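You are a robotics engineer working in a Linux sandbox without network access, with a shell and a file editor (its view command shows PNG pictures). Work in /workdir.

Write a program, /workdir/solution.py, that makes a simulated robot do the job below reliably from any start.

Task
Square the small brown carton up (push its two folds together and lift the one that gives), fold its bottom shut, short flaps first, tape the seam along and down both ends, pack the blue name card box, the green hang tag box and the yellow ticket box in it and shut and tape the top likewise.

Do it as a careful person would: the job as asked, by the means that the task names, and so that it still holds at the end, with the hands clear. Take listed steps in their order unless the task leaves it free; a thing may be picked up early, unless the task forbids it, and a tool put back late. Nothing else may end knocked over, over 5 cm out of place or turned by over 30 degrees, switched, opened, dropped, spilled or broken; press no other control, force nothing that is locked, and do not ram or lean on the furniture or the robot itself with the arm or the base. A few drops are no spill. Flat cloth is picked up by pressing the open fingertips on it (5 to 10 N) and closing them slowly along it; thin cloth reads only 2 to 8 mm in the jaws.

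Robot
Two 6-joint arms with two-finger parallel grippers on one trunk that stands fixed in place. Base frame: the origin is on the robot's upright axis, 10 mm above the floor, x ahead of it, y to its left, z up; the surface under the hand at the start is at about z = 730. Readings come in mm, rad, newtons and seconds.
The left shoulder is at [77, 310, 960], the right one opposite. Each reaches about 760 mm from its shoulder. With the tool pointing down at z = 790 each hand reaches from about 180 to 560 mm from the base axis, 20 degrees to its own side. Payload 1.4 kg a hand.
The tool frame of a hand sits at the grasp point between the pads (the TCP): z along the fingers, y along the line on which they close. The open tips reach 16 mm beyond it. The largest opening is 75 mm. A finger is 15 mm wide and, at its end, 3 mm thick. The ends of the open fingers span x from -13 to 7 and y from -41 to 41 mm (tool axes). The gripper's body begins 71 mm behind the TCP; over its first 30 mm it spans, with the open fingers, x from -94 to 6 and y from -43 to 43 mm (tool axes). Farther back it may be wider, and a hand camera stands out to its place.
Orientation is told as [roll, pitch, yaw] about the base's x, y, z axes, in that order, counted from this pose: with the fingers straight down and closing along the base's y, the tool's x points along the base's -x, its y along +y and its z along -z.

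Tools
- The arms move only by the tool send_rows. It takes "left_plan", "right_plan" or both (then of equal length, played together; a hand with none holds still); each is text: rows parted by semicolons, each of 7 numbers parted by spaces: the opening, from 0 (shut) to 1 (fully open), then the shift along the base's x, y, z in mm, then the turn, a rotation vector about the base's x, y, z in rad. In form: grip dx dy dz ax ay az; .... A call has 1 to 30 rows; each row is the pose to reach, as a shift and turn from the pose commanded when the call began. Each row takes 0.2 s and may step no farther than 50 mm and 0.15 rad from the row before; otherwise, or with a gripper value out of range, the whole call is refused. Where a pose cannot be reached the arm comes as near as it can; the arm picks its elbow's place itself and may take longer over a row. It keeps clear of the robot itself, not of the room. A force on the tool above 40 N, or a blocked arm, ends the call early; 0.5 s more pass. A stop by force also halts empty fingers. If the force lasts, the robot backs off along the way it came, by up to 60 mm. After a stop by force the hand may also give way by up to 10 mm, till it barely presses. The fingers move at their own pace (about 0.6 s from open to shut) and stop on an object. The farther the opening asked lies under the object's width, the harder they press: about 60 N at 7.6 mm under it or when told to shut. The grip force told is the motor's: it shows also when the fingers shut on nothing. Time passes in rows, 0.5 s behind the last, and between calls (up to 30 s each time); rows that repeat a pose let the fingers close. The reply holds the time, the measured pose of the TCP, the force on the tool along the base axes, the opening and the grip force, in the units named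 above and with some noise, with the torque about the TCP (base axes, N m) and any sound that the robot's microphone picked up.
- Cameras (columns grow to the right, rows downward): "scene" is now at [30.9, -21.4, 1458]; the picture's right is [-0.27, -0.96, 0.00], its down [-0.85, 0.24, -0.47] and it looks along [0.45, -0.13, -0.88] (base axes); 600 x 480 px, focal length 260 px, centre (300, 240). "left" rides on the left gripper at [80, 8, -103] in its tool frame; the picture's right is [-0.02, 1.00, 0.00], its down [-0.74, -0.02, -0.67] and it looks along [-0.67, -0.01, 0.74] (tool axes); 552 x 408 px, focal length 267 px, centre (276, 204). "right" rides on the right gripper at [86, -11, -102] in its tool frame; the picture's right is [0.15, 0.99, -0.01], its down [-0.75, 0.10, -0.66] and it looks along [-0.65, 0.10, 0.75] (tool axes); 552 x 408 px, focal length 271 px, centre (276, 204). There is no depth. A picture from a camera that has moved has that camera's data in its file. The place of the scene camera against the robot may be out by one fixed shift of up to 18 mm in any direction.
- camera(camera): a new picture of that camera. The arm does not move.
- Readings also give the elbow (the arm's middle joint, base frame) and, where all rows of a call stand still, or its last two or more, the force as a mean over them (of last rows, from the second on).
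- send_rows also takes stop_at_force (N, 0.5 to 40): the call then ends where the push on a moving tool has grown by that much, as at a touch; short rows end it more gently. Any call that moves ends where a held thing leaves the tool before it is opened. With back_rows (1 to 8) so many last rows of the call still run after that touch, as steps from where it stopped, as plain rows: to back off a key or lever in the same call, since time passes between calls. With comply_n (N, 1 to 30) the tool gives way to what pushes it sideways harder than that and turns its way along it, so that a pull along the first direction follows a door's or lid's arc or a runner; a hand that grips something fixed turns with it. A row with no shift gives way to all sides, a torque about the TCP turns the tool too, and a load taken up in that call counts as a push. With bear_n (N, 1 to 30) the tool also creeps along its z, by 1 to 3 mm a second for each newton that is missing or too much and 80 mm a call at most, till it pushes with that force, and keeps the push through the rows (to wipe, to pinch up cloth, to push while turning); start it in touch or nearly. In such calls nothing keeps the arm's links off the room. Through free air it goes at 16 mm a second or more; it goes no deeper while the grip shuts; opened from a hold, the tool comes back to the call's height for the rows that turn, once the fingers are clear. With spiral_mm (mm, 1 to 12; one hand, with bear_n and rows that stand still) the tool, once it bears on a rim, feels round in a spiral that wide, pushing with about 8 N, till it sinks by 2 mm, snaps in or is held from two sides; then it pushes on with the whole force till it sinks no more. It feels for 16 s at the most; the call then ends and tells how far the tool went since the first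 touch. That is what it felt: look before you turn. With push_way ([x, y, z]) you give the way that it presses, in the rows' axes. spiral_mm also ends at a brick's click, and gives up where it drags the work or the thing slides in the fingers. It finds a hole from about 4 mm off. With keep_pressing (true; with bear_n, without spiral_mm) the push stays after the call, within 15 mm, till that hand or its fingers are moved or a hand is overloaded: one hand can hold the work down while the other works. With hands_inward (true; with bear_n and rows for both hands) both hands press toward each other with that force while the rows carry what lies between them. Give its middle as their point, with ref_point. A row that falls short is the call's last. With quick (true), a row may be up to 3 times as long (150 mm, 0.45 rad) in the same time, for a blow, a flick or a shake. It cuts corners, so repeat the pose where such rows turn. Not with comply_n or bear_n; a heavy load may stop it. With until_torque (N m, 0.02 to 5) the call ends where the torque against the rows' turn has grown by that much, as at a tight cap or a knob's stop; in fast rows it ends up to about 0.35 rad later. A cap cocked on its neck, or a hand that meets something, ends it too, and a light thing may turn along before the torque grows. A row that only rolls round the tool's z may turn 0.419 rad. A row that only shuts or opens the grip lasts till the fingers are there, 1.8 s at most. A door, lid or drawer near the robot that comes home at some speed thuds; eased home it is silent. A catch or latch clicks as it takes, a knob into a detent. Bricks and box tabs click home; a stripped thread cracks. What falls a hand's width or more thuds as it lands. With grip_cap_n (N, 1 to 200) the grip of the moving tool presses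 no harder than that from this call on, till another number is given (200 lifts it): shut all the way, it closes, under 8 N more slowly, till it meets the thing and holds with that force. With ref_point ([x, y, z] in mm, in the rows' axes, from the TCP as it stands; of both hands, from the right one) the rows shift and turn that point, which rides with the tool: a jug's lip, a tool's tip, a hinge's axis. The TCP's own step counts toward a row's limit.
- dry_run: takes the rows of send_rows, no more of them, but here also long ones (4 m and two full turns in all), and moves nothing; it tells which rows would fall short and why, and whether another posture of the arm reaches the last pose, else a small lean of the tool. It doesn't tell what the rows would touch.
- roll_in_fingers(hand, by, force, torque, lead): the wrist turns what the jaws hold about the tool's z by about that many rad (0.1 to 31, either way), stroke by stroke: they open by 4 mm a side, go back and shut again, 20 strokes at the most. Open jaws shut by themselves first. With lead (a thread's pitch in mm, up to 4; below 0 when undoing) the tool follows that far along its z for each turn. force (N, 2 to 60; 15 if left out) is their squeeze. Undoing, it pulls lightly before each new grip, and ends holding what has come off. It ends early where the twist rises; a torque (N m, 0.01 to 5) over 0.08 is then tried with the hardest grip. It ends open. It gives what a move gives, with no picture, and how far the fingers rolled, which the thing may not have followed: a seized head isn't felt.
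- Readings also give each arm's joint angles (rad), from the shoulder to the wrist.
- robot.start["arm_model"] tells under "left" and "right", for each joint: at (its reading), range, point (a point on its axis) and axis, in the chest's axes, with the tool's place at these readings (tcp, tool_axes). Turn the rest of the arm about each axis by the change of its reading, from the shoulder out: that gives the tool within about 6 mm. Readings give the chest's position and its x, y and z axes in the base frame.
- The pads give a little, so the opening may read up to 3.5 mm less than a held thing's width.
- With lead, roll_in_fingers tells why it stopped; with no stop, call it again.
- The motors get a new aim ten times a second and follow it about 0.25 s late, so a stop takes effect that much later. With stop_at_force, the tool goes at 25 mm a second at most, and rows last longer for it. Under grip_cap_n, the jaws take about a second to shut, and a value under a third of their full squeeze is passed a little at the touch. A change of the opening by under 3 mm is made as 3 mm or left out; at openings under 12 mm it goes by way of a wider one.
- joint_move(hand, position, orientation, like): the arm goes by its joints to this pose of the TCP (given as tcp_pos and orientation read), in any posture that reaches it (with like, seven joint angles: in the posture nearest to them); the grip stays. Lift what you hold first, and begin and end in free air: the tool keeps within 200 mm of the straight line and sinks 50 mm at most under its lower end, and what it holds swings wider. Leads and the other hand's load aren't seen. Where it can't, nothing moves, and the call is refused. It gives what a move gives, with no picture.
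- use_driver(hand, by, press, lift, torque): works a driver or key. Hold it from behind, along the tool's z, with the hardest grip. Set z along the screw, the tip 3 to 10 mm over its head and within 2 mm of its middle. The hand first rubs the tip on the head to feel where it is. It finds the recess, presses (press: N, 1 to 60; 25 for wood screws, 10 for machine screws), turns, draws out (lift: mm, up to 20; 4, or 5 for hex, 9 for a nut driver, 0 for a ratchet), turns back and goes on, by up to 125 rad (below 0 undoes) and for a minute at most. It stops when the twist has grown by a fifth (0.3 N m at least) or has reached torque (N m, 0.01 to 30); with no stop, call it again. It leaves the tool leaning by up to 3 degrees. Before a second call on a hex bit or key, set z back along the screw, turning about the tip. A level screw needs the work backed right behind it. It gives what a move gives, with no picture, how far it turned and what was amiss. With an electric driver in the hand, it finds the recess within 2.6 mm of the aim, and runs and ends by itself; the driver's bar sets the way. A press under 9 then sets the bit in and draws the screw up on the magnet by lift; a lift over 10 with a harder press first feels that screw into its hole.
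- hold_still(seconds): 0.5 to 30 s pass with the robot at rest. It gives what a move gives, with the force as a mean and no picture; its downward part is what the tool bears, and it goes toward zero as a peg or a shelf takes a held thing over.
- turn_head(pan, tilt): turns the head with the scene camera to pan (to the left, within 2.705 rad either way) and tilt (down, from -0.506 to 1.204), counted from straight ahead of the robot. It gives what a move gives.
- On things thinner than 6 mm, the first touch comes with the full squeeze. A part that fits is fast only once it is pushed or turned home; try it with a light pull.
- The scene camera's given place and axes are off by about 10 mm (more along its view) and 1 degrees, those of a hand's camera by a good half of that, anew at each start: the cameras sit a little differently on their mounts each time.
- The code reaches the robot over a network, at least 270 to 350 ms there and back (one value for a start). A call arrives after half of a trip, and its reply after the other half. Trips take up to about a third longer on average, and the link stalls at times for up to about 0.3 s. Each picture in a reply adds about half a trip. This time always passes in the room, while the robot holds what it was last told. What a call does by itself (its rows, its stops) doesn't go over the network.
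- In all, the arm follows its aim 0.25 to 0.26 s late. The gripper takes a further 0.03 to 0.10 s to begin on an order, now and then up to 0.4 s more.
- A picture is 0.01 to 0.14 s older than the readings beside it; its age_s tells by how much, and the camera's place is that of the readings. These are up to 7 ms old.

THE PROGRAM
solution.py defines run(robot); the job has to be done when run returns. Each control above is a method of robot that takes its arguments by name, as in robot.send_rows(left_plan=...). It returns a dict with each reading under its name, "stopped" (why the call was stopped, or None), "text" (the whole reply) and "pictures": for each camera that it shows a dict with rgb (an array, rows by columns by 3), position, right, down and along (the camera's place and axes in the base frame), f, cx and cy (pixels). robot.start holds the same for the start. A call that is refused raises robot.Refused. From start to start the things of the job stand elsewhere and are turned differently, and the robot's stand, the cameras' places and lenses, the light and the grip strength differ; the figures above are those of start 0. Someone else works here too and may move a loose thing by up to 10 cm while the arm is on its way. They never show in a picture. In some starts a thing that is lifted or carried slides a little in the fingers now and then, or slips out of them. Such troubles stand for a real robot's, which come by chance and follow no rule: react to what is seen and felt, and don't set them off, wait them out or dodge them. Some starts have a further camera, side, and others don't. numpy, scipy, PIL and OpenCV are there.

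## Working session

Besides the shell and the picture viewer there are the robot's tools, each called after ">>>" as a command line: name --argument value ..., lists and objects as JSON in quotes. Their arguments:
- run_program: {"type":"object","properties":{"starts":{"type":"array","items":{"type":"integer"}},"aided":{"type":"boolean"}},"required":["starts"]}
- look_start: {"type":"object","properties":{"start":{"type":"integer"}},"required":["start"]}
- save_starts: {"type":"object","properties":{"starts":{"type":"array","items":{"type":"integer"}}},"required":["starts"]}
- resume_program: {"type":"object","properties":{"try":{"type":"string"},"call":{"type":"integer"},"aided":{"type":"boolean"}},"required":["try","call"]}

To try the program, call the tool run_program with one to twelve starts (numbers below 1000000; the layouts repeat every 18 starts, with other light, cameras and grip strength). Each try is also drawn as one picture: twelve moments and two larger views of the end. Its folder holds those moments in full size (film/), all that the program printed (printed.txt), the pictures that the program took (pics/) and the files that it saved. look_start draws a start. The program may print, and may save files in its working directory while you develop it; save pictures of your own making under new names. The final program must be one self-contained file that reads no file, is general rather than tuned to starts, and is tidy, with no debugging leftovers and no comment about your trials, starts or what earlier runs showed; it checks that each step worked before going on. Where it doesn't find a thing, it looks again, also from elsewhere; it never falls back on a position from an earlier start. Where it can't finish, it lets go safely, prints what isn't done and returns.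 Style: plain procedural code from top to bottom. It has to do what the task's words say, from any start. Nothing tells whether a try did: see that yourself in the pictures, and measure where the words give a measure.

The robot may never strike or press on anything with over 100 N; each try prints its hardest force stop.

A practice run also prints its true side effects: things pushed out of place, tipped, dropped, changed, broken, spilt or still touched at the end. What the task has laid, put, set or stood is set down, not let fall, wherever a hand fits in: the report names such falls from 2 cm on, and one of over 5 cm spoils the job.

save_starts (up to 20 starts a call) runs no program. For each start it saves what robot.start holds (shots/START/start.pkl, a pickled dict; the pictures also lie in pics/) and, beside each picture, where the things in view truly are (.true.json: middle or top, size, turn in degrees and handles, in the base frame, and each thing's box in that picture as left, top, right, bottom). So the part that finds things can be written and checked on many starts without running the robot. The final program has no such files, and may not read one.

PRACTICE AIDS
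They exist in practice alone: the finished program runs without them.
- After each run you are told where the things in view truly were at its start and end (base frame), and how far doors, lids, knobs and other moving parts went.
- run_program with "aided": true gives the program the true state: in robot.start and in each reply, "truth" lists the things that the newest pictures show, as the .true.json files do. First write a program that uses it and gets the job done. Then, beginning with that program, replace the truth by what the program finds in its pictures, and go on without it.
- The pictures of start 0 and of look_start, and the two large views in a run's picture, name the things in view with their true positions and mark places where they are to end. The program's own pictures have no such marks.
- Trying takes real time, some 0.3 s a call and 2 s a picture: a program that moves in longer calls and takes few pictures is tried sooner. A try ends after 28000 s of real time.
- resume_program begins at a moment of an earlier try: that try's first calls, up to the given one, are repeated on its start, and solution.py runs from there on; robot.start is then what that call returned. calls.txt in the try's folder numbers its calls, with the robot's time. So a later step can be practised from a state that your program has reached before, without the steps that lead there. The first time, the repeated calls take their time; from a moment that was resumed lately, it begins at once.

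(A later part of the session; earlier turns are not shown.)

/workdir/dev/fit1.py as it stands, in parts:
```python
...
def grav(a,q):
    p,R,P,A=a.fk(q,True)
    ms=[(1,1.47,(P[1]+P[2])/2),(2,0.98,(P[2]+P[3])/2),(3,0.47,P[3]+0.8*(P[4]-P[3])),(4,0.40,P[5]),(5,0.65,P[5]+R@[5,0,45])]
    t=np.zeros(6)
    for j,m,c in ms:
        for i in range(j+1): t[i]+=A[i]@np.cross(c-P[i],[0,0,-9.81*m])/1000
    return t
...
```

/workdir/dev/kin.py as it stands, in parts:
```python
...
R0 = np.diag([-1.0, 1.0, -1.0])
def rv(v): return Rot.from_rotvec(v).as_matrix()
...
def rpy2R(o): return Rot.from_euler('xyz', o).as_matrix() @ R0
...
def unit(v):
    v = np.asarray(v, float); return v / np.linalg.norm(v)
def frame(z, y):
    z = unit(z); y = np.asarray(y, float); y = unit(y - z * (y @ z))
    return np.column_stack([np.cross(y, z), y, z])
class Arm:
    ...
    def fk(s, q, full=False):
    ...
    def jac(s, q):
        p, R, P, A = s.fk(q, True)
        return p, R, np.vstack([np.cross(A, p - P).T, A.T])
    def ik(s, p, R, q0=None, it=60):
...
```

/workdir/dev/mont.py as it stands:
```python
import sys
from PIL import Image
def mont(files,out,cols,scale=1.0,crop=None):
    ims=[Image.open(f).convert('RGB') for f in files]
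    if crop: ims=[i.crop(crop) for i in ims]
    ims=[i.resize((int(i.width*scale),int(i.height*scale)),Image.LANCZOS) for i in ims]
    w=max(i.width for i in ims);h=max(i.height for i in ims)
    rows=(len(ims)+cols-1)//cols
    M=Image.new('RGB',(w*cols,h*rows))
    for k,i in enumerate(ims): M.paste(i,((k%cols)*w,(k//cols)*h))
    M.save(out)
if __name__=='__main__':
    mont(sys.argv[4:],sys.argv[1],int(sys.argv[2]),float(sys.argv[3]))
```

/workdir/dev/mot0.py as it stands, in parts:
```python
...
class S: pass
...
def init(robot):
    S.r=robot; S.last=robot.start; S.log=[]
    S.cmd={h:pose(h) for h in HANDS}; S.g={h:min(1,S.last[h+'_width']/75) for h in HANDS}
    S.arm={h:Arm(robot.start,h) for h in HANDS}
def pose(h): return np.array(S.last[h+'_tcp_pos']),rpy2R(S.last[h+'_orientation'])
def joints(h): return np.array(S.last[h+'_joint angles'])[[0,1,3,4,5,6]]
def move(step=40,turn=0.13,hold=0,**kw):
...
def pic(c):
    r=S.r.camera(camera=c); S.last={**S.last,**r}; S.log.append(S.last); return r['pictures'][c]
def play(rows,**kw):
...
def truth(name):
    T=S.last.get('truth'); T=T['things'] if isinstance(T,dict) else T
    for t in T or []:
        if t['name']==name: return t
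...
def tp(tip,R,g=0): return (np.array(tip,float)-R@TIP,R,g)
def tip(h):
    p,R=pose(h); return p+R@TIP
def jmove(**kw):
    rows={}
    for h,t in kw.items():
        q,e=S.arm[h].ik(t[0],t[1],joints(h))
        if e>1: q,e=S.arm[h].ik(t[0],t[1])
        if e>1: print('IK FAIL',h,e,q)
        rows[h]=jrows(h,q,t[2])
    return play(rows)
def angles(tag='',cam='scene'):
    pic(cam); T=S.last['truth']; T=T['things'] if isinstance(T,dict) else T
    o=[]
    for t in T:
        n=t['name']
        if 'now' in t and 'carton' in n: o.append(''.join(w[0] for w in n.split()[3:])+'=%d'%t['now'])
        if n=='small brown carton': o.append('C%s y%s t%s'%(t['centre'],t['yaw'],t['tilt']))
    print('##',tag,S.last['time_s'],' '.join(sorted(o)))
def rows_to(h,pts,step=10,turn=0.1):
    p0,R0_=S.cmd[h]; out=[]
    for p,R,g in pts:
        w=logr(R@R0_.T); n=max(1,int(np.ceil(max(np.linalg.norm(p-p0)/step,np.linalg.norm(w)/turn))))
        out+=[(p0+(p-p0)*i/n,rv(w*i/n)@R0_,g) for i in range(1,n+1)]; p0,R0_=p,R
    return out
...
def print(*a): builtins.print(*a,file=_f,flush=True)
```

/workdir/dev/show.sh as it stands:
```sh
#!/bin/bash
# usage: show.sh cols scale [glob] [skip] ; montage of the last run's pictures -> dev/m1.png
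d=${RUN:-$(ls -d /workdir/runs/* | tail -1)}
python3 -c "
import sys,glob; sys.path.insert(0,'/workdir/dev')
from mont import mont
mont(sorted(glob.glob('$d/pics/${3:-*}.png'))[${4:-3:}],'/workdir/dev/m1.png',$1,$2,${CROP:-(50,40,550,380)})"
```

```bash
cd /workdir; cat > dev/fit2.py <<'E'
import sys,pickle; sys.path.insert(0,'dev')
runs=sys.argv[1:]; sys.argv=sys.argv[:1]
from fit1 import *
for run in runs:
  s,D=pickle.load(open(run+'/log.pkl','rb'))
  for h,n in (('left','yell'),('right','blue')):
    a=Arm(s,h); X=[]; qp=a.at
    for d in D[2:]:
        T=d['truth']; T=T['things'] if isinstance(T,dict) else T
        t=[t for t in T if t['name'][:4]==n]
        q=np.array(d[h+'_joint angles'])[[0,1,3,4,5,6]]
        q,_=a.ik(np.array(d[h+'_tcp_pos']),rpy2R(d[h+'_orientation']),q)
        if t: X.append((q,grav(a,q),t[0],q-qp))
        qp=q
    def res(x,mode):
        r=[]
        for q,tau,t,dq in X:
            qq=q.copy()
            if 'o' in mode: qq=qq+np.radians(x[6:12])
            if 'c' in mode: qq=qq+np.radians(x[12:18])*tau
            if 'b' in mode: qq=qq+np.radians(x[18:24])*np.tanh(tau/0.05)
            if 'd' in mode: qq=qq+np.radians(x[24:30])*np.tanh(dq/0.02)
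            p,R=a.fk(qq); c=p+R@x[:3]; Rb=R@rv(np.radians(x[3:6]))@R0
            if 'r' in mode: B=rv(np.radians(x[33:36])); c=a.pt[0]+B@(c-a.pt[0]); Rb=B@Rb
            if 't' in mode: c=c+x[30:33]
            yaw=np.degrees(np.arctan2(Rb[1,0],Rb[0,0])); tilt=np.degrees(np.arccos(Rb[2,2]))
            r.append(np.r_[c-t['centre'],((yaw-t['yaw']+90)%180-90)*np.hypot(Rb[0,0],Rb[1,0]),tilt-t['tilt']])
        return np.r_[np.ravel(r),x[6:12]*0.1,x[12:18]*2,x[18:30]*2,x[30:]*0.05]
    for mode in ('ot','otr','otc','otcb','otd','otcbd'):
        r=least_squares(res,np.zeros(36),args=(mode,),loss='soft_l1'); e=r.fun[:-30].reshape(-1,5); x=r.x
        print(h,mode.ljust(5),'rms',np.sqrt((e**2).mean(0)),*[f'{k}{x[i:i+6]}' for k,i in zip('ocbdt',(6,12,18,24,30)) if k in mode], x[:6] if mode=='ot' else '')
    print(np.round(e[:24,1],1)); print(np.array([x[3][0] for x in X[:24]]))
E
python3 dev/fit2.py runs/008_start30
```

```text
left ot    rms [0.64 1.   0.71 0.31 0.36] o[ 0.07 -0.17  0.18 -0.93  0.16 -0.  ] t[-3.85 -1.49  0.12  0.    0.    0.  ] [1.88 1.73 9.11 0.32 0.97 1.27]
left otr   rms [0.62 1.01 0.58 0.29 0.35] o[ 0.02  0.45  0.21 -0.96  0.16 -0.  ] t[-3.31 -1.45 -0.17  0.09 -0.64 -0.05] 
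left otc   rms [0.43 0.99 0.45 0.31 0.35] o[ 0.08 -0.51 -0.03 -1.33  0.16  0.  ] c[0.   0.03 0.04 0.5  0.67 0.01] t[-4.21 -1.31  0.48  0.    0.    0.  ] 
left otcb  rms [0.39 0.97 0.44 0.31 0.35] o[ 0.09 -0.48  0.02 -1.35  0.16 -0.  ] c[-0.    0.03  0.04  0.43  0.14  0.  ] b[ 0.   -0.    0.    0.11  0.19  0.05] t[-4.19 -1.27  0.65  0.    0.    0.  ] 
left otd   rms [0.65 0.64 0.71 0.28 0.36] o[ 0.08 -0.11  0.1  -0.92  0.17 -0.  ] d[-0.13 -0.01 -0.01  0.01 -0.   -0.1 ] t[-4.11 -1.43  0.08  0.    0.    0.  ] 
left otcbd rms [0.4  0.59 0.43 0.29 0.36] o[ 0.1  -0.29 -0.16 -1.36  0.17  0.  ] c[-0.    0.02  0.05  0.44  0.1   0.  ] b[ 0.   -0.   -0.    0.11  0.2   0.02] d[-0.13 -0.03 -0.01  0.   -0.02 -0.09] t[-4.76 -1.27  0.79  0.    0.    0.  ] 
[-2.   0.5 -0.8  0.5 -0.9 -1.2  0.2  1.1 -0.2  0.2  0.  -0.3  1.5  1.3 -0.5 -0.2  0.4  0.7 -0.1 -0.7  0.2  0.2 -0.6 -0.7]
[-0.68 -0.04 -0.42  0.08 -0.2  -0.11  0.02 -0.03  0.61 -0.17  0.47  0.09  0.13 -0.05 -0.36  0.08  0.28 -0.01  0.21 -0.06 -0.8  -0.04  0.45  0.01]
right ot    rms [0.62 0.94 0.72 0.39 0.35] o[-0.61 -0.29  0.32 -3.38 -1.46  0.  ] t[-13.57   1.09   1.2    0.     0.     0.  ] [ 7.87 -2.31  9.17 -2.04  2.21 -2.39]
right otr   rms [0.61 0.94 0.72 0.39 0.36] o[-0.12 -0.25  0.32 -3.38 -1.46 -0.  ] t[-13.51   1.11   1.14   0.02  -0.05  -0.49] 
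right otc   rms [0.42 0.88 0.41 0.35 0.35] o[-0.59 -0.91  0.54 -3.68 -1.41 -0.  ] c[-0.    0.06  0.01  0.37  0.7   0.02] t[-12.74   1.18   1.93   0.     0.     0.  ] 
right otcb  rms [0.38 0.86 0.41 0.34 0.35] o[-0.59 -0.92  0.63 -3.73 -1.43  0.  ] c[ 0.    0.06 -0.    0.27  0.36  0.01] b[-0.   -0.    0.    0.15  0.15  0.34] t[-12.57   1.2    2.1    0.     0.     0.  ] 
right otd   rms [0.6  0.62 0.64 0.35 0.35] o[-0.59 -0.25  0.28 -3.4  -1.47 -0.  ] d[-0.14 -0.02 -0.    0.04 -0.01 -0.1 ] t[-13.76   1.13   1.15   0.     0.     0.  ] 
right otcbd rms [0.36 0.45 0.36 0.3  0.35] o[-0.58 -0.69  0.45 -3.75 -1.42 -0.  ] c[0.   0.04 0.01 0.29 0.34 0.02] b[ 0.   -0.    0.    0.16  0.14  0.36] d[-0.15 -0.03 -0.    0.02 -0.02 -0.05] t[-13.21   1.31   2.21   0.     0.     0.  ] 
[-0.3  0.1 -0.1  0.1  0.6 -0.2 -0.3 -0.  -0.1 -0.  -0.3 -0.5 -0.3 -0.5 -0.1 -0.4  0.2 -0.2  0.9 -0.2 -0.3  0.2 -0.6 -0.3]
[-0.79 -0.07  0.51  0.06 -0.43  0.08  0.52  0.08 -0.52  0.13  0.65  0.01 -0.4   0.06 -0.16  0.06  0.41  0.   -0.72 -0.08  0.53 -0.04 -0.22 -0.01]
```

```bash
cd /workdir
cat > dev/e2.py <<'E'
def run(robot):
    init(robot)
    c=np.array([332,-135,737.]); a=np.radians(-93); u=np.array([np.cos(a),np.sin(a),0]); 
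    RL=lambda t: frame(u*np.sin(np.radians(t))-Z*np.cos(np.radians(t)),-u-Z*0.5)
    RR=lambda t: frame(-u*np.sin(np.radians(t))-Z*np.cos(np.radians(t)),-u+Z*0.5)
    jmove(left=tp(c-165*u+60*Z,RL(30)),right=tp(c+265*u+60*Z,RR(25)))
    move(left=tp(c-165*u-6*Z,RL(30)),right=tp(c+265*u+7*Z,RR(25)),step=6)
    for s in (215,200,190,180,170,160,150):
        move(right=tp(c+s*u+9*Z,RR(25)),step=5); angles('pushed %d'%s) if s==215 else angles('',None)
        if (pose('right')[0]-S.cmd['right'][0])@u>14: break
    pic('right')
    H=tip('right')-139*u-3*Z; print(H)
    arc=lambda r,d: H+r*(u*np.cos(np.radians(d))+Z*np.sin(np.radians(d)))
    for A in ((5,10,15,20),(30,40,50),(60,70,80,90)):
        play({'right':rows_to('right',[tp(arc(124-d*0.15,d),RR(min(65,25+d*0.6))) for d in A],6)})
        angles(str(A))
    for d in (100,120,140):
        play({'right':rows_to('right',[tp(arc(108,x),RR(65)) for x in range(90,d+1,10)],8)})
        angles('at %d'%d)
        play({'right':rows_to('right',[tp(arc(108,x),RR(65)) for x in range(d,39,-10)],15)})
        angles('released')
        play({'right':rows_to('right',[tp(arc(108,x),RR(65)) for x in range(40,91 if d<140 else 41,10)],15)})
    robot.hold_still(seconds=10); angles('later')
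E
sed -i "s/    pic(cam); T=S.last\['truth'\]/    cam and pic(cam); T=S.last['truth']/" dev/mot0.py
cat dev/kin.py dev/mot0.py dev/e2.py > solution.py
```

```text
(no output)
```

>>> run_program --starts '[4]' --aided true

```text
start 4: the program ran to its end; ended at 72 s after 33 calls; force stops 0; side effects: none; picture: runs/009_start4/film.png
truly, at the start (base frame, mm): small brown carton middle [332.0, -135.0, 739.0], turned -93.0 degrees; blue name card box middle [216.0, 116.0, 753.0], turned -56.0 degrees; small brown carton inside top [293.0, -133.0, 810.0], turned -93.0 degrees; green hang tag box middle [467.0, 128.0, 753.0], turned -155.0 degrees; yellow ticket box middle [349.0, 198.0, 753.0], turned 151.0 degrees; small brown carton left wall middle [334.0, -95.0, 745.0], turned to 2.0 degrees (shut 90.0, open 0.0); small brown carton left bottom flap middle [257.0, -91.0, 745.0], turned to 0.0 degrees (shut 90.0, open 0.0); small brown carton front bottom flap middle [251.0, -131.0, 739.0], turned to 0.0 degrees (shut 90.0, open 0.0); small brown carton left top flap middle [412.0, -100.0, 745.0], turned to 0.0 degrees (shut 90.0, open 0.0); small brown carton front top flap middle [413.0, -140.0, 739.0], turned to 0.0 degrees (shut 90.0, open 0.0); small brown carton back wall middle [324.0, -275.0, 747.0], turned to 178.0 degrees (shut 90.0, open 0.0); small brown carton back bottom flap middle [243.0, -270.0, 747.0], turned to 0.0 degrees (shut 90.0, open 0.0); small brown carton back top flap middle [405.0, -280.0, 747.0], turned to 0.0 degrees (shut 90.0, open 0.0); leaflet middle [698.0, -227.0, 870.0], turned -92.0 degrees
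truly, at the end (base frame, mm): small brown carton middle [393.0, -39.0, 739.0], turned -65.0 degrees; blue name card box middle [216.0, 117.0, 753.0], turned -57.0 degrees; small brown carton inside top [357.0, -56.0, 810.0], turned -65.0 degrees; green hang tag box middle [465.0, 143.0, 753.0], turned -166.0 degrees; yellow ticket box middle [349.0, 198.0, 753.0], turned 151.0 degrees; small brown carton left wall middle [376.0, -3.0, 745.0], turned to 2.0 degrees (shut 90.0, open 0.0); small brown carton left top flap middle [446.0, 30.0, 745.0], turned to 0.3 degrees (shut 90.0, open 0.0); small brown carton left bottom flap middle [305.0, -36.0, 745.0], turned to 0.1 degrees (shut 90.0, open 0.0); small brown carton back bottom flap middle [378.0, -200.0, 747.0], turned to 0.4 degrees (shut 90.0, open 0.0); small brown carton right bottom flap middle [399.0, -235.0, 741.0], turned to 0.0 degrees (shut 90.0, open 0.0); small brown carton front top flap middle [466.0, -5.0, 739.0], turned to 0.2 degrees (shut 90.0, open 0.0); small brown carton front bottom flap middle [319.0, -74.0, 739.0], turned to 0.0 degrees (shut 90.0, open 0.0); small brown carton back wall middle [452.0, -166.0, 747.0], turned to 178.0 degrees (shut 90.0, open 0.0); small brown carton back top flap middle [526.0, -131.0, 748.0], turned to -1.0 degrees (shut 90.0, open 0.0); red tape gun middle [333.0, -542.0, 766.0], turned 7.0 degrees; leaflet middle [699.0, -227.0, 870.0], turned -92.0 degrees
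truly, parts that move: small brown carton left wall turns from 90 (shut) to 0 (open) degrees: 2 at the start, 2 to 2 on the way, 2 at the end; small brown carton left bottom flap turns from 90 (shut) to 0 (open) degrees: 0 at the start, 0 to 0.1 on the way, 0.1 at the end; small brown carton front bottom flap turns from 90 (shut) to 0 (open) degrees: 0 at the start, 0 to 0.2 on the way, 0 at the end; small brown carton left top flap turns from 90 (shut) to 0 (open) degrees: 0 at the start, 0 to 0.3 on the way, 0.3 at the end; small brown carton front top flap turns from 90 (shut) to 0 (open) degrees: 0 at the start, 0 to 0.2 on the way, 0.2 at the end; small brown carton back wall turns from 90 (shut) to 0 (open) degrees: 178 at the start, 178 to 178 on the way, 178 at the end; small brown carton back bottom flap turns from 90 (shut) to 0 (open) degrees: 0 at the start, 0 to 0.4 on the way, 0.4 at the end; small brown carton back top flap turns from 90 (shut) to 0 (open) degrees: 0 at the start, -1.1 to 0 on the way, -1 at the end
```

```bash
cd /workdir; d=$(ls -d runs/* | tail -1); cut -d q -f1 $d/out.txt | sed 's/ [a-z]*f=0//g' | grep -v "^left" | head -40; dev/show.sh 4 0.7
```

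```text
right at [ 317.8 -407.3  816.4] err [ 3.02 -1.07  4.9 ] [-1.   -0.12 -0.1 ] F [-0.4, 0.8, 1.6] 
right at [ 317.  -407.8  762.3] err [ 2.22 -1.57  3.8 ] [-0.65 -0.08 -0.09] F [-0.3, 0.3, 1.1] 
right at [ 319.3 -366.8  758.2] err [  1.9 -10.5  -2.3] [-1.53 -0.32  0.19] F [1.4, -2.6, 1.4] 
## pushed 215 8.5 C[333.0, -121.0, 739.0] y-93.0 t0 bw=178 lw=2
right at [ 318.1 -346.9  758. ] err [-0.08 -5.58 -2.5 ] [-0.75  0.32  0.19] F [0.8, -2.7, 0.7] 
##  10.4 C[335.0, -100.0, 739.0] y-94.0 t0 bw=178 lw=2
right at [ 317.8 -336.   757.7] err [-0.91 -4.66 -2.8 ] [-0.79  0.56  0.2 ] F [1.4, -2.0, -1.2] 
##  11.8 C[336.0, -88.0, 739.0] y-94.0 t0 bw=178 lw=2
right at [ 318.3 -329.5  757.4] err [-0.93 -8.15 -3.1 ] [-0.85  0.56  0.02] F [-0.1, -4.2, 0.9] 
##  13.2 C[336.0, -81.0, 739.0] y-94.0 t0 bw=178 lw=2
right at [ 319.1 -319.3  757.1] err [-0.65 -7.94 -3.4 ] [-1.1   0.23 -0.04] F [0.3, -3.6, 0.3] 
##  14.4 C[336.0, -71.0, 739.0] y-94.0 t0 bw=178 lw=2
right at [ 318.9 -318.4  756.6] err [ -1.38 -17.02  -3.9 ] [-3.27  0.45  0.2 ] F [0.0, -5.9, 2.8] 
##  15.8 C[336.0, -70.0, 739.0] y-94.0 t0 bw=178 lw=2
[ 329.39 -173.82  738.72]
right at [ 323.5 -318.3  778.6] err [  3.56 -21.47 -14.28] [-6.44 -0.68  0.77] F [0.5, -5.8, -1.4] 
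## (5, 10, 15, 20) 18.4 C[336.0, -70.0, 745.0] y-93.0 t3 bw=178 lw=2 rw=2
right at [ 340.  -314.   809.8] err [ 18.21 -52.47 -27.34] [-15.16  -6.4    2.2 ] F [-0.5, -14.9, 0.7] 
## (30, 40, 50) 22.1 C[341.0, -67.0, 754.0] y-91.0 t8 bw=178 lw=2 rw=2
right at [ 410.7 -285.3  820.7] err [ 85.07 -97.15 -35.28] [-24.9  -22.25  -5.1 ] F [7.1, -29.5, 3.7] 
## (60, 70, 80, 90) 26.6 C[367.0, -51.0, 763.0] y-77.0 t12 bw=178 lw=2 rw=2
right at [ 440.2 -274.3  829.8] err [ 113.59 -104.88  -22.04] [-25.58 -29.06  -8.47] F [8.6, -31.8, 6.6] 
## at 100 28.6 C[377.0, -48.0, 768.0] y-72.0 t15 bw=178 lw=2 rw=2
right at [ 327.7 -304.9  790.7] err [  6.4  -34.14 -24.2 ] [-10.77  -5.42   3.55] F [-2.1, -11.5, 1.2] 
## released 32.5 C[335.0, -53.0, 748.0] y-94.0 t5 bw=178 lw=2 rw=2
right at [ 412.2 -274.9  827.4] err [ 86.57 -86.75 -26.08] [-20.54 -22.65  -5.61] F [6.0, -28.2, 6.7] 
STOP stopped in row 10 (right hand): the arm was blocked (hand on something outside); the commanded pose is now the measured one []
right at [ 498.1 -248.4  851.5] err [0. 0. 0.] [0. 0. 0.] F [-0.8, 0.2, 1.1] 
## at 120 39.2 C[393.0, -39.0, 739.0] y-65.0 t0 btf=-1 bw=178 lw=2 rw=2
right at [ 308.2 -264.1  817.9] err [-13.1    6.66   3.  ] [3.13 2.85 1.15] F [-0.6, 1.4, 0.7] 
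## released 46.5 C[393.0, -39.0, 739.0] y-65.0 t0 btf=-1 bw=178 lw=2 rw=2
right at [ 312.  -183.6  849.5] err [-13.63   4.55  -3.98] [2.76 3.79 1.42] F [2.5, -0.8, -1.4] 
right at [ 317.9 -101.3  819.6] err [-12.06   4.23   4.7 ] [3.57 2.56 1.54] F [0.9, -0.8, 0.9] 
## at 140 54.0 C[393.0, -39.0, 739.0] y-65.0 t0 btf=-1 bw=178 lw=2 rw=2
right at [ 308.8 -263.5  816.8] err [-12.5    7.26   1.9 ] [3.13 2.91 1.14] F [0.4, 1.7, 0.0] 
## released 59.5 C[393.0, -39.0, 739.0] y-65.0 t0 btf=-1 bw=178 lw=2 rw=2
right at [ 308.9 -263.4  816.9] err [-12.4    7.36   2.  ] [3.13 2.91 1.14] F [-0.7, 0.4, 0.4] 
## later 60.9 C[393.0, -39.0, 739.0] y-65.0 t0 btf=-1 bw=178 lw=2 rw=2
```

View /workdir/dev/m1.png

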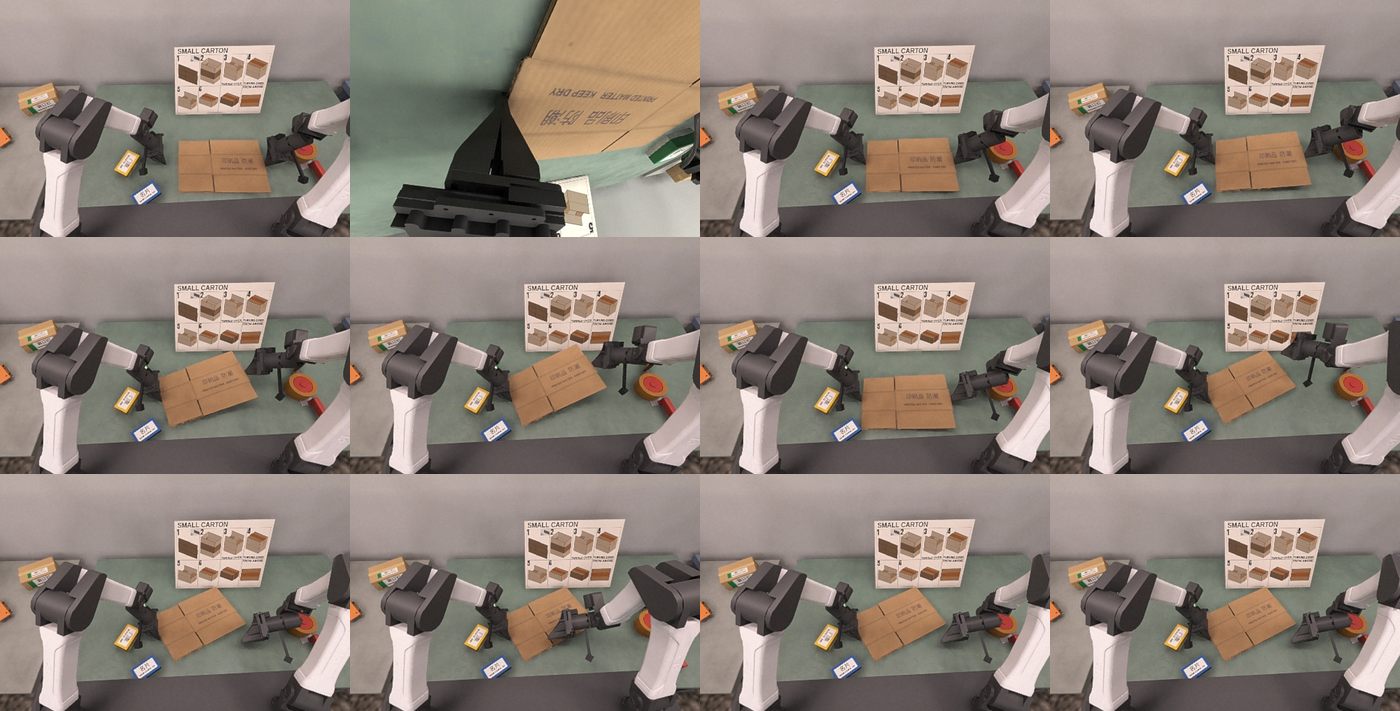

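```bash
cd /workdir; cat > dev/fit3.py <<'E'
import sys,pickle; sys.path.insert(0,'dev')
runs=sys.argv[1:]; sys.argv=sys.argv[:1]
from fit1 import *
for run in runs:
  s,D=pickle.load(open(run+'/log.pkl','rb'))
  for h in ('left','right'):
    a=Arm(s,h); E=[];T=[];G=[];C=[];P=[]
    for d in D[2:]:
        q=np.array(d[h+'_joint angles'])[[0,1,3,4,5,6]]
        q,_=a.ik(np.array(d[h+'_tcp_pos']),rpy2R(d[h+'_orientation']),q)
        qc=a.ik(*d['cmd'][h],q)[0]; J=a.jac(q)[2]
        E.append(q-qc); T.append(J.T@np.r_[np.array(d[h+'_force'])/1000,d[h+'_moment']]); G.append(grav(a,q)); C.append(qc); P.append(-J[2]/1000)
    E,T,G,C,P=map(np.array,(E,T,G,C,P)); dq=np.sign(np.diff(C,axis=0,prepend=C[:1]))
    for j in range(6):
        A=np.c_[E[:,j],G[:,j],np.ones(len(E))]; x=np.linalg.lstsq(A,T[:,j],rcond=None)[0]
        B=np.c_[dq[:,j],G[:,j],np.ones(len(E))]; y=np.linalg.lstsq(B,E[:,j]*1000,rcond=None)[0]
        print(h,j,'tau=',x,'res %.2f of %.2f'%(np.std(A@x-T[:,j]),T[:,j].std()),' err(mrad)=',y,'res %.1f'%np.std(B@y-E[:,j]*1000),'G',G[:,j].mean().round(2))
E
python3 dev/fit3.py runs/008_start30
```

```text
left 0 tau= [-5.71  0.   -0.  ] res 0.31 of 0.32  err(mrad)= [-2.49  0.    1.23] res 4.1 G 0.0
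left 1 tau= [8.11 0.03 0.36] res 0.31 of 0.33  err(mrad)= [-9.63  0.92  0.42] res 6.0 G 5.41
left 2 tau= [28.91  0.05 -0.08] res 0.39 of 0.48  err(mrad)= [-8.16  1.85  0.39] res 5.3 G 5.12
left 3 tau= [-0.4   0.31 -0.18] res 0.24 of 0.27  err(mrad)= [ -7.04  30.76 -13.4 ] res 9.6 G 1.11
left 4 tau= [-1.51  0.55  0.02] res 0.17 of 0.21  err(mrad)= [-4.3  44.17  0.98] res 4.7 G 0.03
left 5 tau= [ 0.66  1.95 -0.  ] res 0.05 of 0.07  err(mrad)= [ -4.48 251.7    0.92] res 6.9 G -0.0
right 0 tau= [11.57  0.   -0.01] res 0.24 of 0.24  err(mrad)= [-3.39  0.    0.01] res 4.0 G 0.0
right 1 tau= [12.05  0.06  0.21] res 0.29 of 0.33  err(mrad)= [-7.01 -0.12  6.02] res 5.5 G 4.54
right 2 tau= [24.18  0.09 -0.12] res 0.41 of 0.49  err(mrad)= [-8.22  3.14 -6.23] res 5.6 G 5.34
right 3 tau= [3.74 0.13 0.04] res 0.26 of 0.29  err(mrad)= [ -4.64  26.49 -10.1 ] res 10.6 G 0.9
right 4 tau= [3.08 0.34 0.03] res 0.12 of 0.20  err(mrad)= [-8.06 47.05  0.64] res 6.5 G 0.01
right 5 tau= [1.5  2.87 0.  ] res 0.06 of 0.08  err(mrad)= [ -4.94 214.64  -2.36] res 5.6 G -0.0
```

```bash
cd /workdir; cat >> dev/mot0.py <<'E'
KP=np.array([80,80,80,10,10,10.])
def loaded(h,t,F):
    a=S.arm[h]; q,e=a.ik(t[0],t[1],joints(h))
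    if e>1: print('IK',h,e)
    p,R,J=a.jac(q); F=np.array(F,float)
    tau=J.T@np.r_[F,np.cross(R@TIP,F)]/1000
    return (*a.fk(np.clip(q+tau/KP,a.rng[:,0]+0.03,a.rng[:,1]-0.03)),t[2])
DATA=[]
def rec(tag=''):
    DATA.append({k:v for k,v in S.last.items() if k!='pictures'}|{'cmd':dict(S.cmd),'tag':tag})
    pickle.dump(({k:v for k,v in S.r.start.items() if k!='pictures'},DATA),open('log.pkl','wb'))
E
cat > dev/e2.py <<'E'
def run(robot):
    init(robot)
    c=np.array([332,-135,737.]); a=np.radians(-93); u=np.array([np.cos(a),np.sin(a),0]); 
    RL=lambda t: frame(u*np.sin(np.radians(t))-Z*np.cos(np.radians(t)),-u-Z*0.5)
    RR=lambda t: frame(-u*np.sin(np.radians(t))-Z*np.cos(np.radians(t)),-u+Z*0.5)
    L=c-135*u+3*Z
    jmove(left=tp(L+60*Z,RL(0)),right=tp(c+275*u+60*Z,RR(0)))
    move(left=tp(L-9*Z,RL(0)),right=tp(c+275*u-6*Z,RR(0)),step=6); rec()
    zr=tip('right')[2]-737; print('zr',zr,tip('left'))
    move(right=tp(c+275*u+(zr+5)*Z,RR(0)),step=3)
    move(right=tp(c+205*u+(zr+4)*Z,RR(0)),step=5); angles('pushed'); rec()
    P=tip('right'); L=tip('left')
    lw=lambda: truth('small brown carton left wall')['now']
    for tl,tr,f,up in ((0,0,8,0),(0,0,8,10),(0,0,16,10),(0,-10,16,10),(-10,-10,16,10),(-10,-20,16,10),(-10,-20,25,10),(-20,-20,25,10),(-20,0,25,10),(-20,15,25,10),(0,0,30,10),(0,-15,32,20)):
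        move(left=loaded('left',tp(L,RL(tl)),u*f-Z*3),right=loaded('right',tp(P+up*Z,RR(tr)),-u*f+2*Z),step=5,turn=0.03); rec()
        angles(str((tl,tr,f,up)),None)
        if lw()>4: break
    pic('scene');pic('right'); pic('left')
    H=P-141*u-3*Z
    arc=lambda r,d: H+r*(u*np.cos(np.radians(d))+Z*np.sin(np.radians(d)))
    if lw()<=4: return
    for d in (15,25,35,50,70,90):
        f=f*0.6; T=arc(141,d); n=unit(T-L)
        move(left=loaded('left',tp(L,RL(tl+d*0.5)),n*f-Z*3),right=loaded('right',tp(T,RR(tr+d*0.7)),-n*f),step=5,turn=0.03); rec()
        angles(str(d))
E
cat dev/kin.py dev/mot0.py dev/e2.py > solution.py
```

```text
(no output)
```

>>> run_program --starts '[4]' --aided true

```text
start 4: the program ran to its end; ended at 55 s after 21 calls; force stops 0; side effects: none; picture: runs/010_start4/film.png
truly, at the start (base frame, mm): small brown carton middle [332.0, -135.0, 739.0], turned -93.0 degrees; blue name card box middle [216.0, 116.0, 753.0], turned -56.0 degrees; small brown carton inside top [293.0, -133.0, 810.0], turned -93.0 degrees; green hang tag box middle [467.0, 128.0, 753.0], turned -155.0 degrees; yellow ticket box middle [349.0, 198.0, 753.0], turned 151.0 degrees; small brown carton left wall middle [334.0, -95.0, 745.0], turned to 2.0 degrees (shut 90.0, open 0.0); small brown carton left bottom flap middle [257.0, -91.0, 745.0], turned to 0.0 degrees (shut 90.0, open 0.0); small brown carton front bottom flap middle [251.0, -131.0, 739.0], turned to 0.0 degrees (shut 90.0, open 0.0); small brown carton left top flap middle [412.0, -100.0, 745.0], turned to 0.0 degrees (shut 90.0, open 0.0); small brown carton front top flap middle [413.0, -140.0, 739.0], turned to 0.0 degrees (shut 90.0, open 0.0); small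 brown carton back wall middle [324.0, -275.0, 747.0], turned to 178.0 degrees (shut 90.0, open 0.0); small brown carton back bottom flap middle [243.0, -270.0, 747.0], turned to 0.0 degrees (shut 90.0, open 0.0); small brown carton back top flap middle [405.0, -280.0, 747.0], turned to 0.0 degrees (shut 90.0, open 0.0); leaflet middle [698.0, -227.0, 870.0], turned -92.0 degrees
truly, at the end (base frame, mm): blue name card box middle [216.0, 116.0, 753.0], turned -56.0 degrees; small brown carton inside top [293.0, -146.0, 810.0], turned -97.0 degrees; green hang tag box middle [467.0, 128.0, 753.0], turned -155.0 degrees; yellow ticket box middle [349.0, 198.0, 753.0], turned 151.0 degrees; small brown carton back wall middle [316.0, -290.0, 747.0], turned to 178.0 degrees (shut 90.0, open 0.0); small brown carton front bottom flap middle [251.0, -141.0, 739.0], turned to 0.1 degrees (shut 90.0, open 0.0); small brown carton left wall middle [337.0, -111.0, 745.0], turned to 2.0 degrees (shut 90.0, open 0.0); small brown carton back bottom flap middle [235.0, -280.0, 747.0], turned to 0.1 degrees (shut 90.0, open 0.0); small brown carton front top flap middle [413.0, -160.0, 739.0], turned to 0.1 degrees (shut 90.0, open 0.0); small brown carton back top flap middle [397.0, -299.0, 747.0], turned to 0.0 degrees (shut 90.0, open 0.0); small brown carton left bottom flap middle [260.0, -102.0, 745.0], turned to 0.0 degrees (shut 90.0, open 0.0); small brown carton left top flap middle [414.0, -120.0, 745.0], turned to 0.0 degrees (shut 90.0, open 0.0); leaflet middle [698.0, -227.0, 870.0], turned -92.0 degrees; red tape gun middle [333.0, -542.0, 766.0], turned 7.0 degrees
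truly, parts that move: small brown carton left wall turns from 90 (shut) to 0 (open) degrees: 2 at the start, 2 to 2 on the way, 2 at the end; small brown carton left bottom flap turns from 90 (shut) to 0 (open) degrees: 0 at the start, 0 to 0 on the way, 0 at the end; small brown carton front bottom flap turns from 90 (shut) to 0 (open) degrees: 0 at the start, 0 to 0.2 on the way, 0.1 at the end; small brown carton left top flap turns from 90 (shut) to 0 (open) degrees: 0 at the start, 0 to 0 on the way, 0 at the end; small brown carton front top flap turns from 90 (shut) to 0 (open) degrees: 0 at the start, 0 to 0.1 on the way, 0.1 at the end; small brown carton back wall turns from 90 (shut) to 0 (open) degrees: 178 at the start, 178 to 178 on the way, 178 at the end; small brown carton back bottom flap turns from 90 (shut) to 0 (open) degrees: 0 at the start, 0 to 0.1 on the way, 0.1 at the end; small brown carton back top flap turns from 90 (shut) to 0 (open) degrees: 0 at the start, 0 to 0 on the way, 0 at the end
```

```bash
cd /workdir; d=$(ls -d runs/* | tail -1); cut -d q -f1 $d/out.txt | sed 's/ [a-z]*f=0//g; s/  */ /g' | grep -v "^left" | head -50; dev/show.sh 4 0.7
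```

```text
right at [ 318.2 -409.5 816.8] err [ 3.59 -0.03 3.8 ] [-0.52 -0.08 -0.61] F [0.5, 0.2, 1.7] 
right at [ 317.4 -411.1 751.4] err [ 2.79 -1.63 4.4 ] [-0.64 -0.19 -0.27] F [-0.2, 0.3, 2.6] 
zr -1.5869040496752405 [340.86 -3. 739.72]
right at [ 314.9 -410.1 752. ] err [ 0.29 -0.63 -4.41] [-0.38 0.42 -0.32] F [2.0, 0.5, -1.0] 
right at [ 316.7 -348.5 752.5] err [-1.58 -8.94 -2.91] [-1.45 0.76 0.03] F [2.0, -3.4, -0.9] 
## pushed 11.1 C[331.0, -101.0, 739.0] y-92.0 t0 bw=178 lw=2
right at [ 315.5 -347.1 752.6] err [ 2.25 -31.15 -3.13] [-8.48 0.22 0.25] F [-0.7, -7.9, -0.8] 
## (0, 0, 8, 0) 14.8 C[331.0, -101.0, 739.0] y-92.0 t0 bw=178 lw=2
right at [ 313.7 -347. 760.2] err [ 0.34 -31.03 -5.57] [-8.47 0.36 0.25] F [1.3, -6.8, -0.5] 
## (0, 0, 8, 10) 16.2 C[330.0, -101.0, 741.0] y-93.0 t1 bw=178 lw=2
right at [ 313.6 -345.4 762.2] err [ 5.12 -61.84 -8.8 ] [-15.85 -0.93 1.15] F [-0.7, -14.6, -0.3] 
## (0, 0, 16, 10) 19.4 C[331.0, -101.0, 742.0] y-92.0 t1 bw=178 lw=2
right at [ 317.2 -346.9 763.4] err [ -0.88 -63.52 0.53] [-15.27 0.69 1.3 ] F [-0.9, -16.8, 0.0] 
## (0, -10, 16, 10) 21.6 C[331.0, -101.0, 743.0] y-92.0 t2 bw=178 lw=2
right at [ 317.1 -347.2 763.5] err [ -1. -63.82 0.62] [-15.33 0.7 1.3 ] F [-0.8, -16.4, -0.1] 
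## (-10, -10, 16, 10) 23.6 C[332.0, -102.0, 742.0] y-92.0 t2 bw=178 lw=2
right at [ 314.1 -347.7 766.1] err [-13.11 -64.12 10.74] [-15.73 2.81 1.59] F [-2.3, -16.5, 0.1] 
## (-10, -20, 16, 10) 25.8 C[331.0, -101.0, 743.0] y-93.0 t2 bw=178 lw=2
right at [ 312.9 -345.5 765.8] err [-17.71 -97.66 9.15] [-24.2 3.83 1.53] F [-2.4, -24.5, 1.6] 
## (-10, -20, 25, 10) 29.5 C[331.0, -101.0, 743.0] y-93.0 t2 bw=178 lw=2
right at [ 312.8 -345.3 765.7] err [-17.84 -97.47 9.01] [-24.21 3.75 1.33] F [-2.8, -24.5, 0.5] 
## (-20, -20, 25, 10) 31.5 C[336.0, -101.0, 743.0] y-94.0 t2 bw=178 lw=2
right at [ 305.3 -341.7 762.1] err [ 3.29 -92.93 -19.47] [-25.1 -0.66 1.53] F [-3.2, -24.3, 0.2] 
## (-20, 0, 25, 10) 35.1 C[335.0, -100.0, 741.0] y-95.0 t1 bw=178 lw=2
right at [ 308.8 -340.9 766.1] err [ 19.5 -88.46 -35.54] [-24.96 -5.99 4.35] F [-1.9, -20.6, 0.4] 
## (-20, 15, 25, 10) 37.9 C[335.0, -100.0, 741.0] y-95.0 t1 bw=178 lw=2
STOP time_s: 42.5
right_tcp_pos: [318.2, -357.4, 762.2]
right_orientation: [-0.021, 0.0, -0.052]
right_force: [-1.0, -0.2, -0.1]
right_moment: [-0.02, -0.03, 0.03]
right_width: 0.0
right_grasp_force: 43.0
right_joint angles: [-0.183, 0.483, 0.0, 2.189, 0.468, 1.592, -0.131]
right_elbow: [200.1, -326.1, 1194.0]
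right joints allow a turn about the tool's z of: [2.269, -1.92]
chest position: [-0.1, -0.0, 959.9]
chest axes: [[1.0, -0.0002, 0.0001], [0.0002, 1.0, 0.0001], [-0.0001, -0.0001, 1.0]]
head pan, tilt: [-0.049, 1.052]
stops so far: 1
stopped in row 16 (left hand): the arm was blocked (hand on something outside); the commanded pose is now the measured one
right at [ 318.2 -357.4 762.2] err [0. 0. 0.] [0. 0. 0.] F [-1.0, -0.2, -0.1] 
## (0, 0, 30, 10) 42.5 C[337.0, -104.0, 739.0] y-93.0 t0 bw=178 lw=2
right at [ 318.4 -210.2 776.5] err [-4.28 10.5 -1.93] [ 3.64 1.43 -1.51] F [0.5, -2.3, 0.4] 
## (0, -15, 32, 20) 53.2 C[332.0, -151.0, 739.0] y-97.0 t0 bw=178 lw=2
```

View /workdir/dev/m1.png

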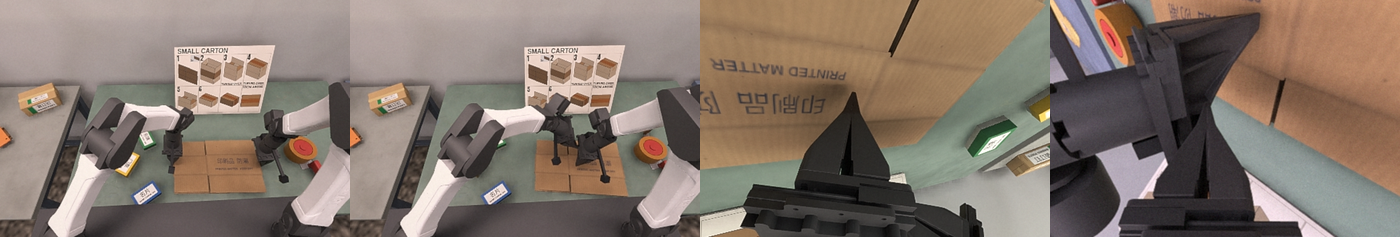

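```bash
cd /workdir
sed -i "s/+'=%d'%t\['now'\]/+'=%g'%t['now']/" dev/mot0.py
cat > dev/e2.py <<'E'
def run(robot):
    init(robot)
    c=np.array([332,-135,737.]); a=np.radians(-93); u=np.array([np.cos(a),np.sin(a),0]); 
    RL=lambda t: frame(u*np.sin(np.radians(t))-Z*np.cos(np.radians(t)),-u-Z*0.5)
    RR=lambda t: frame(-u*np.sin(np.radians(t))-Z*np.cos(np.radians(t)),-u+Z*0.5)
    L0=c-165*u-[6,0,0]; tl=38; tr=38
    jmove(left=tp(L0+60*Z,RL(tl)),right=tp(c+275*u+60*Z,RR(15)))
    move(left=tp(L0-5*Z,RL(tl)),right=tp(c+275*u+5*Z,RR(15)),step=6); rec()
    move(right=tp(c+190*u+8*Z,RR(15)),step=8); angles('pushed'); rec()
    lw=lambda: truth('small brown carton left wall')['now']
    for hz in (5,7,3):
        move(right=tp(c+205*u+20*Z,RR(tr)),left=tp(L0+15*Z,RL(tl)),step=8)
        move(right=tp(c+205*u-2*Z,RR(tr)),left=tp(L0-5*Z,RL(tl)),step=5)
        z0=tip('right')[2]; print('z0',z0,tip('left')); zc=z0-737+hz+3
        for k in range(3):
            move(right=tp(c+(200-8*k)*u+zc*Z,RR(tr)),step=4); zc+=(z0+hz-tip('right')[2])
        move(right=tp(c+165*u+zc*Z,RR(tr)),step=4)
        P=tip('right'); L=tip('left'); print('## height',P[2]-z0)
        for f,up in ((8,0),(16,6),(24,8),(30,8),(35,8)):
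            move(left=loaded('left',tp(L,RL(tl)),u*f-Z*3),right=loaded('right',tp(P+up*Z,RR(tr)),-u*f+2*Z),step=8,turn=0.04); rec()
            angles(str((hz,f,up)),None)
            if f==16: pic('right'); pic('left'); pic('scene')
            if lw()>4 or S.last['stopped']: break
        if lw()>4: break
        move(left=tp(L,RL(tl)),right=tp(P,RR(tr)),step=15)
    pic('scene')
    H=P-141*u-3*Z
    arc=lambda r,d: H+r*(u*np.cos(np.radians(d))+Z*np.sin(np.radians(d)))
    if lw()<=4: return
    for d in (15,25,35,50,70,90):
        f=max(4,f*0.5); T=arc(141,d); n=unit(T-L)
        move(left=loaded('left',tp(L,RL(tl)),n*f-Z*3),right=loaded('right',tp(T,RR(tr+d*0.4)),-n*f),step=5,turn=0.03); rec()
        angles(str(d))
E
cat dev/kin.py dev/mot0.py dev/e2.py > solution.py
```

```text
(no output)
```

>>> run_program --starts '[4]' --aided true

```text
start 4: the program ran to its end; ended at 43 s after 29 calls; force stops 0; side effects: small carton right is still touched; small carton left is still touched; picture: runs/011_start4/film.png
truly, at the start (base frame, mm): small brown carton middle [332.0, -135.0, 739.0], turned -93.0 degrees; blue name card box middle [216.0, 116.0, 753.0], turned -56.0 degrees; small brown carton inside top [293.0, -133.0, 810.0], turned -93.0 degrees; green hang tag box middle [467.0, 128.0, 753.0], turned -155.0 degrees; yellow ticket box middle [349.0, 198.0, 753.0], turned 151.0 degrees; small brown carton left wall middle [334.0, -95.0, 745.0], turned to 2.0 degrees (shut 90.0, open 0.0); small brown carton left bottom flap middle [257.0, -91.0, 745.0], turned to 0.0 degrees (shut 90.0, open 0.0); small brown carton front bottom flap middle [251.0, -131.0, 739.0], turned to 0.0 degrees (shut 90.0, open 0.0); small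 brown carton left top flap middle [412.0, -100.0, 745.0], turned to 0.0 degrees (shut 90.0, open 0.0); small brown carton front top flap middle [413.0, -140.0, 739.0], turned to 0.0 degrees (shut 90.0, open 0.0); small brown carton back wall middle [324.0, -275.0, 747.0], turned to 178.0 degrees (shut 90.0, open 0.0); small brown carton back bottom flap middle [243.0, -270.0, 747.0], turned to 0.0 degrees (shut 90.0, open 0.0); small brown carton back top flap middle [405.0, -280.0, 747.0], turned to 0.0 degrees (shut 90.0, open 0.0); leaflet middle [698.0, -227.0, 870.0], turned -92.0 degrees
truly, at the end (base frame, mm): small brown carton middle [340.0, -61.0, 790.0], turned -93.0 degrees; blue name card box middle [216.0, 116.0, 753.0], turned -56.0 degrees; small brown carton inside top [305.0, -26.0, 855.0], turned -93.0 degrees; green hang tag box middle [467.0, 128.0, 753.0], turned -155.0 degrees; yellow ticket box middle [349.0, 198.0, 753.0], turned 151.0 degrees; small brown carton right wall middle [334.0, -188.0, 904.0], turned to 39.8 degrees (shut 90.0, open 0.0); small brown carton right bottom flap middle [257.0, -182.0, 906.0], turned to -0.0 degrees (shut 90.0, open 0.0); small brown carton left wall middle [346.0, 12.0, 807.0], turned to 39.8 degrees (shut 90.0, open 0.0); small brown carton back wall middle [340.0, -115.0, 921.0], turned to 140.2 degrees (shut 90.0, open 0.0); small brown carton left bottom flap middle [269.0, 18.0, 810.0], turned to 0.0 degrees (shut 90.0, open 0.0); small brown carton right top flap middle [411.0, -194.0, 901.0], turned to -0.0 degrees (shut 90.0, open 0.0); small brown carton left top flap middle [424.0, 6.0, 805.0], turned to 0.0 degrees (shut 90.0, open 0.0); small brown carton back bottom flap middle [259.0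, -109.0, 924.0], turned to 0.0 degrees (shut 90.0, open 0.0); small brown carton back top flap middle [421.0, -122.0, 919.0], turned to 0.0 degrees (shut 90.0, open 0.0); small brown carton front bottom flap middle [259.0, -54.0, 793.0], turned to 0.2 degrees (shut 90.0, open 0.0); small brown carton front top flap middle [421.0, -67.0, 787.0], turned to 0.0 degrees (shut 90.0, open 0.0)
truly, parts that move: small brown carton left wall turns from 90 (shut) to 0 (open) degrees: 2 at the start, 2 to 75.2 on the way, 39.8 at the end; small brown carton left bottom flap turns from 90 (shut) to 0 (open) degrees: 0 at the start, 0 to 0 on the way, 0 at the end; small brown carton front bottom flap turns from 90 (shut) to 0 (open) degrees: 0 at the start, 0 to 0.2 on the way, 0.2 at the end; small brown carton left top flap turns from 90 (shut) to 0 (open) degrees: 0 at the start, 0 to 0 on the way, 0 at the end; small brown carton front top flap turns from 90 (shut) to 0 (open) degrees: 0 at the start, 0 to 0 on the way, 0 at the end; small brown carton back wall turns from 90 (shut) to 0 (open) degrees: 178 at the start, 104.8 to 178 on the way, 140.2 at the end; small brown carton back bottom flap turns from 90 (shut) to 0 (open) degrees: 0 at the start, 0 to 0 on the way, 0 at the end; small brown carton back top flap turns from 90 (shut) to 0 (open) degrees: 0 at the start, 0 to 0 on the way, 0 at the end
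```

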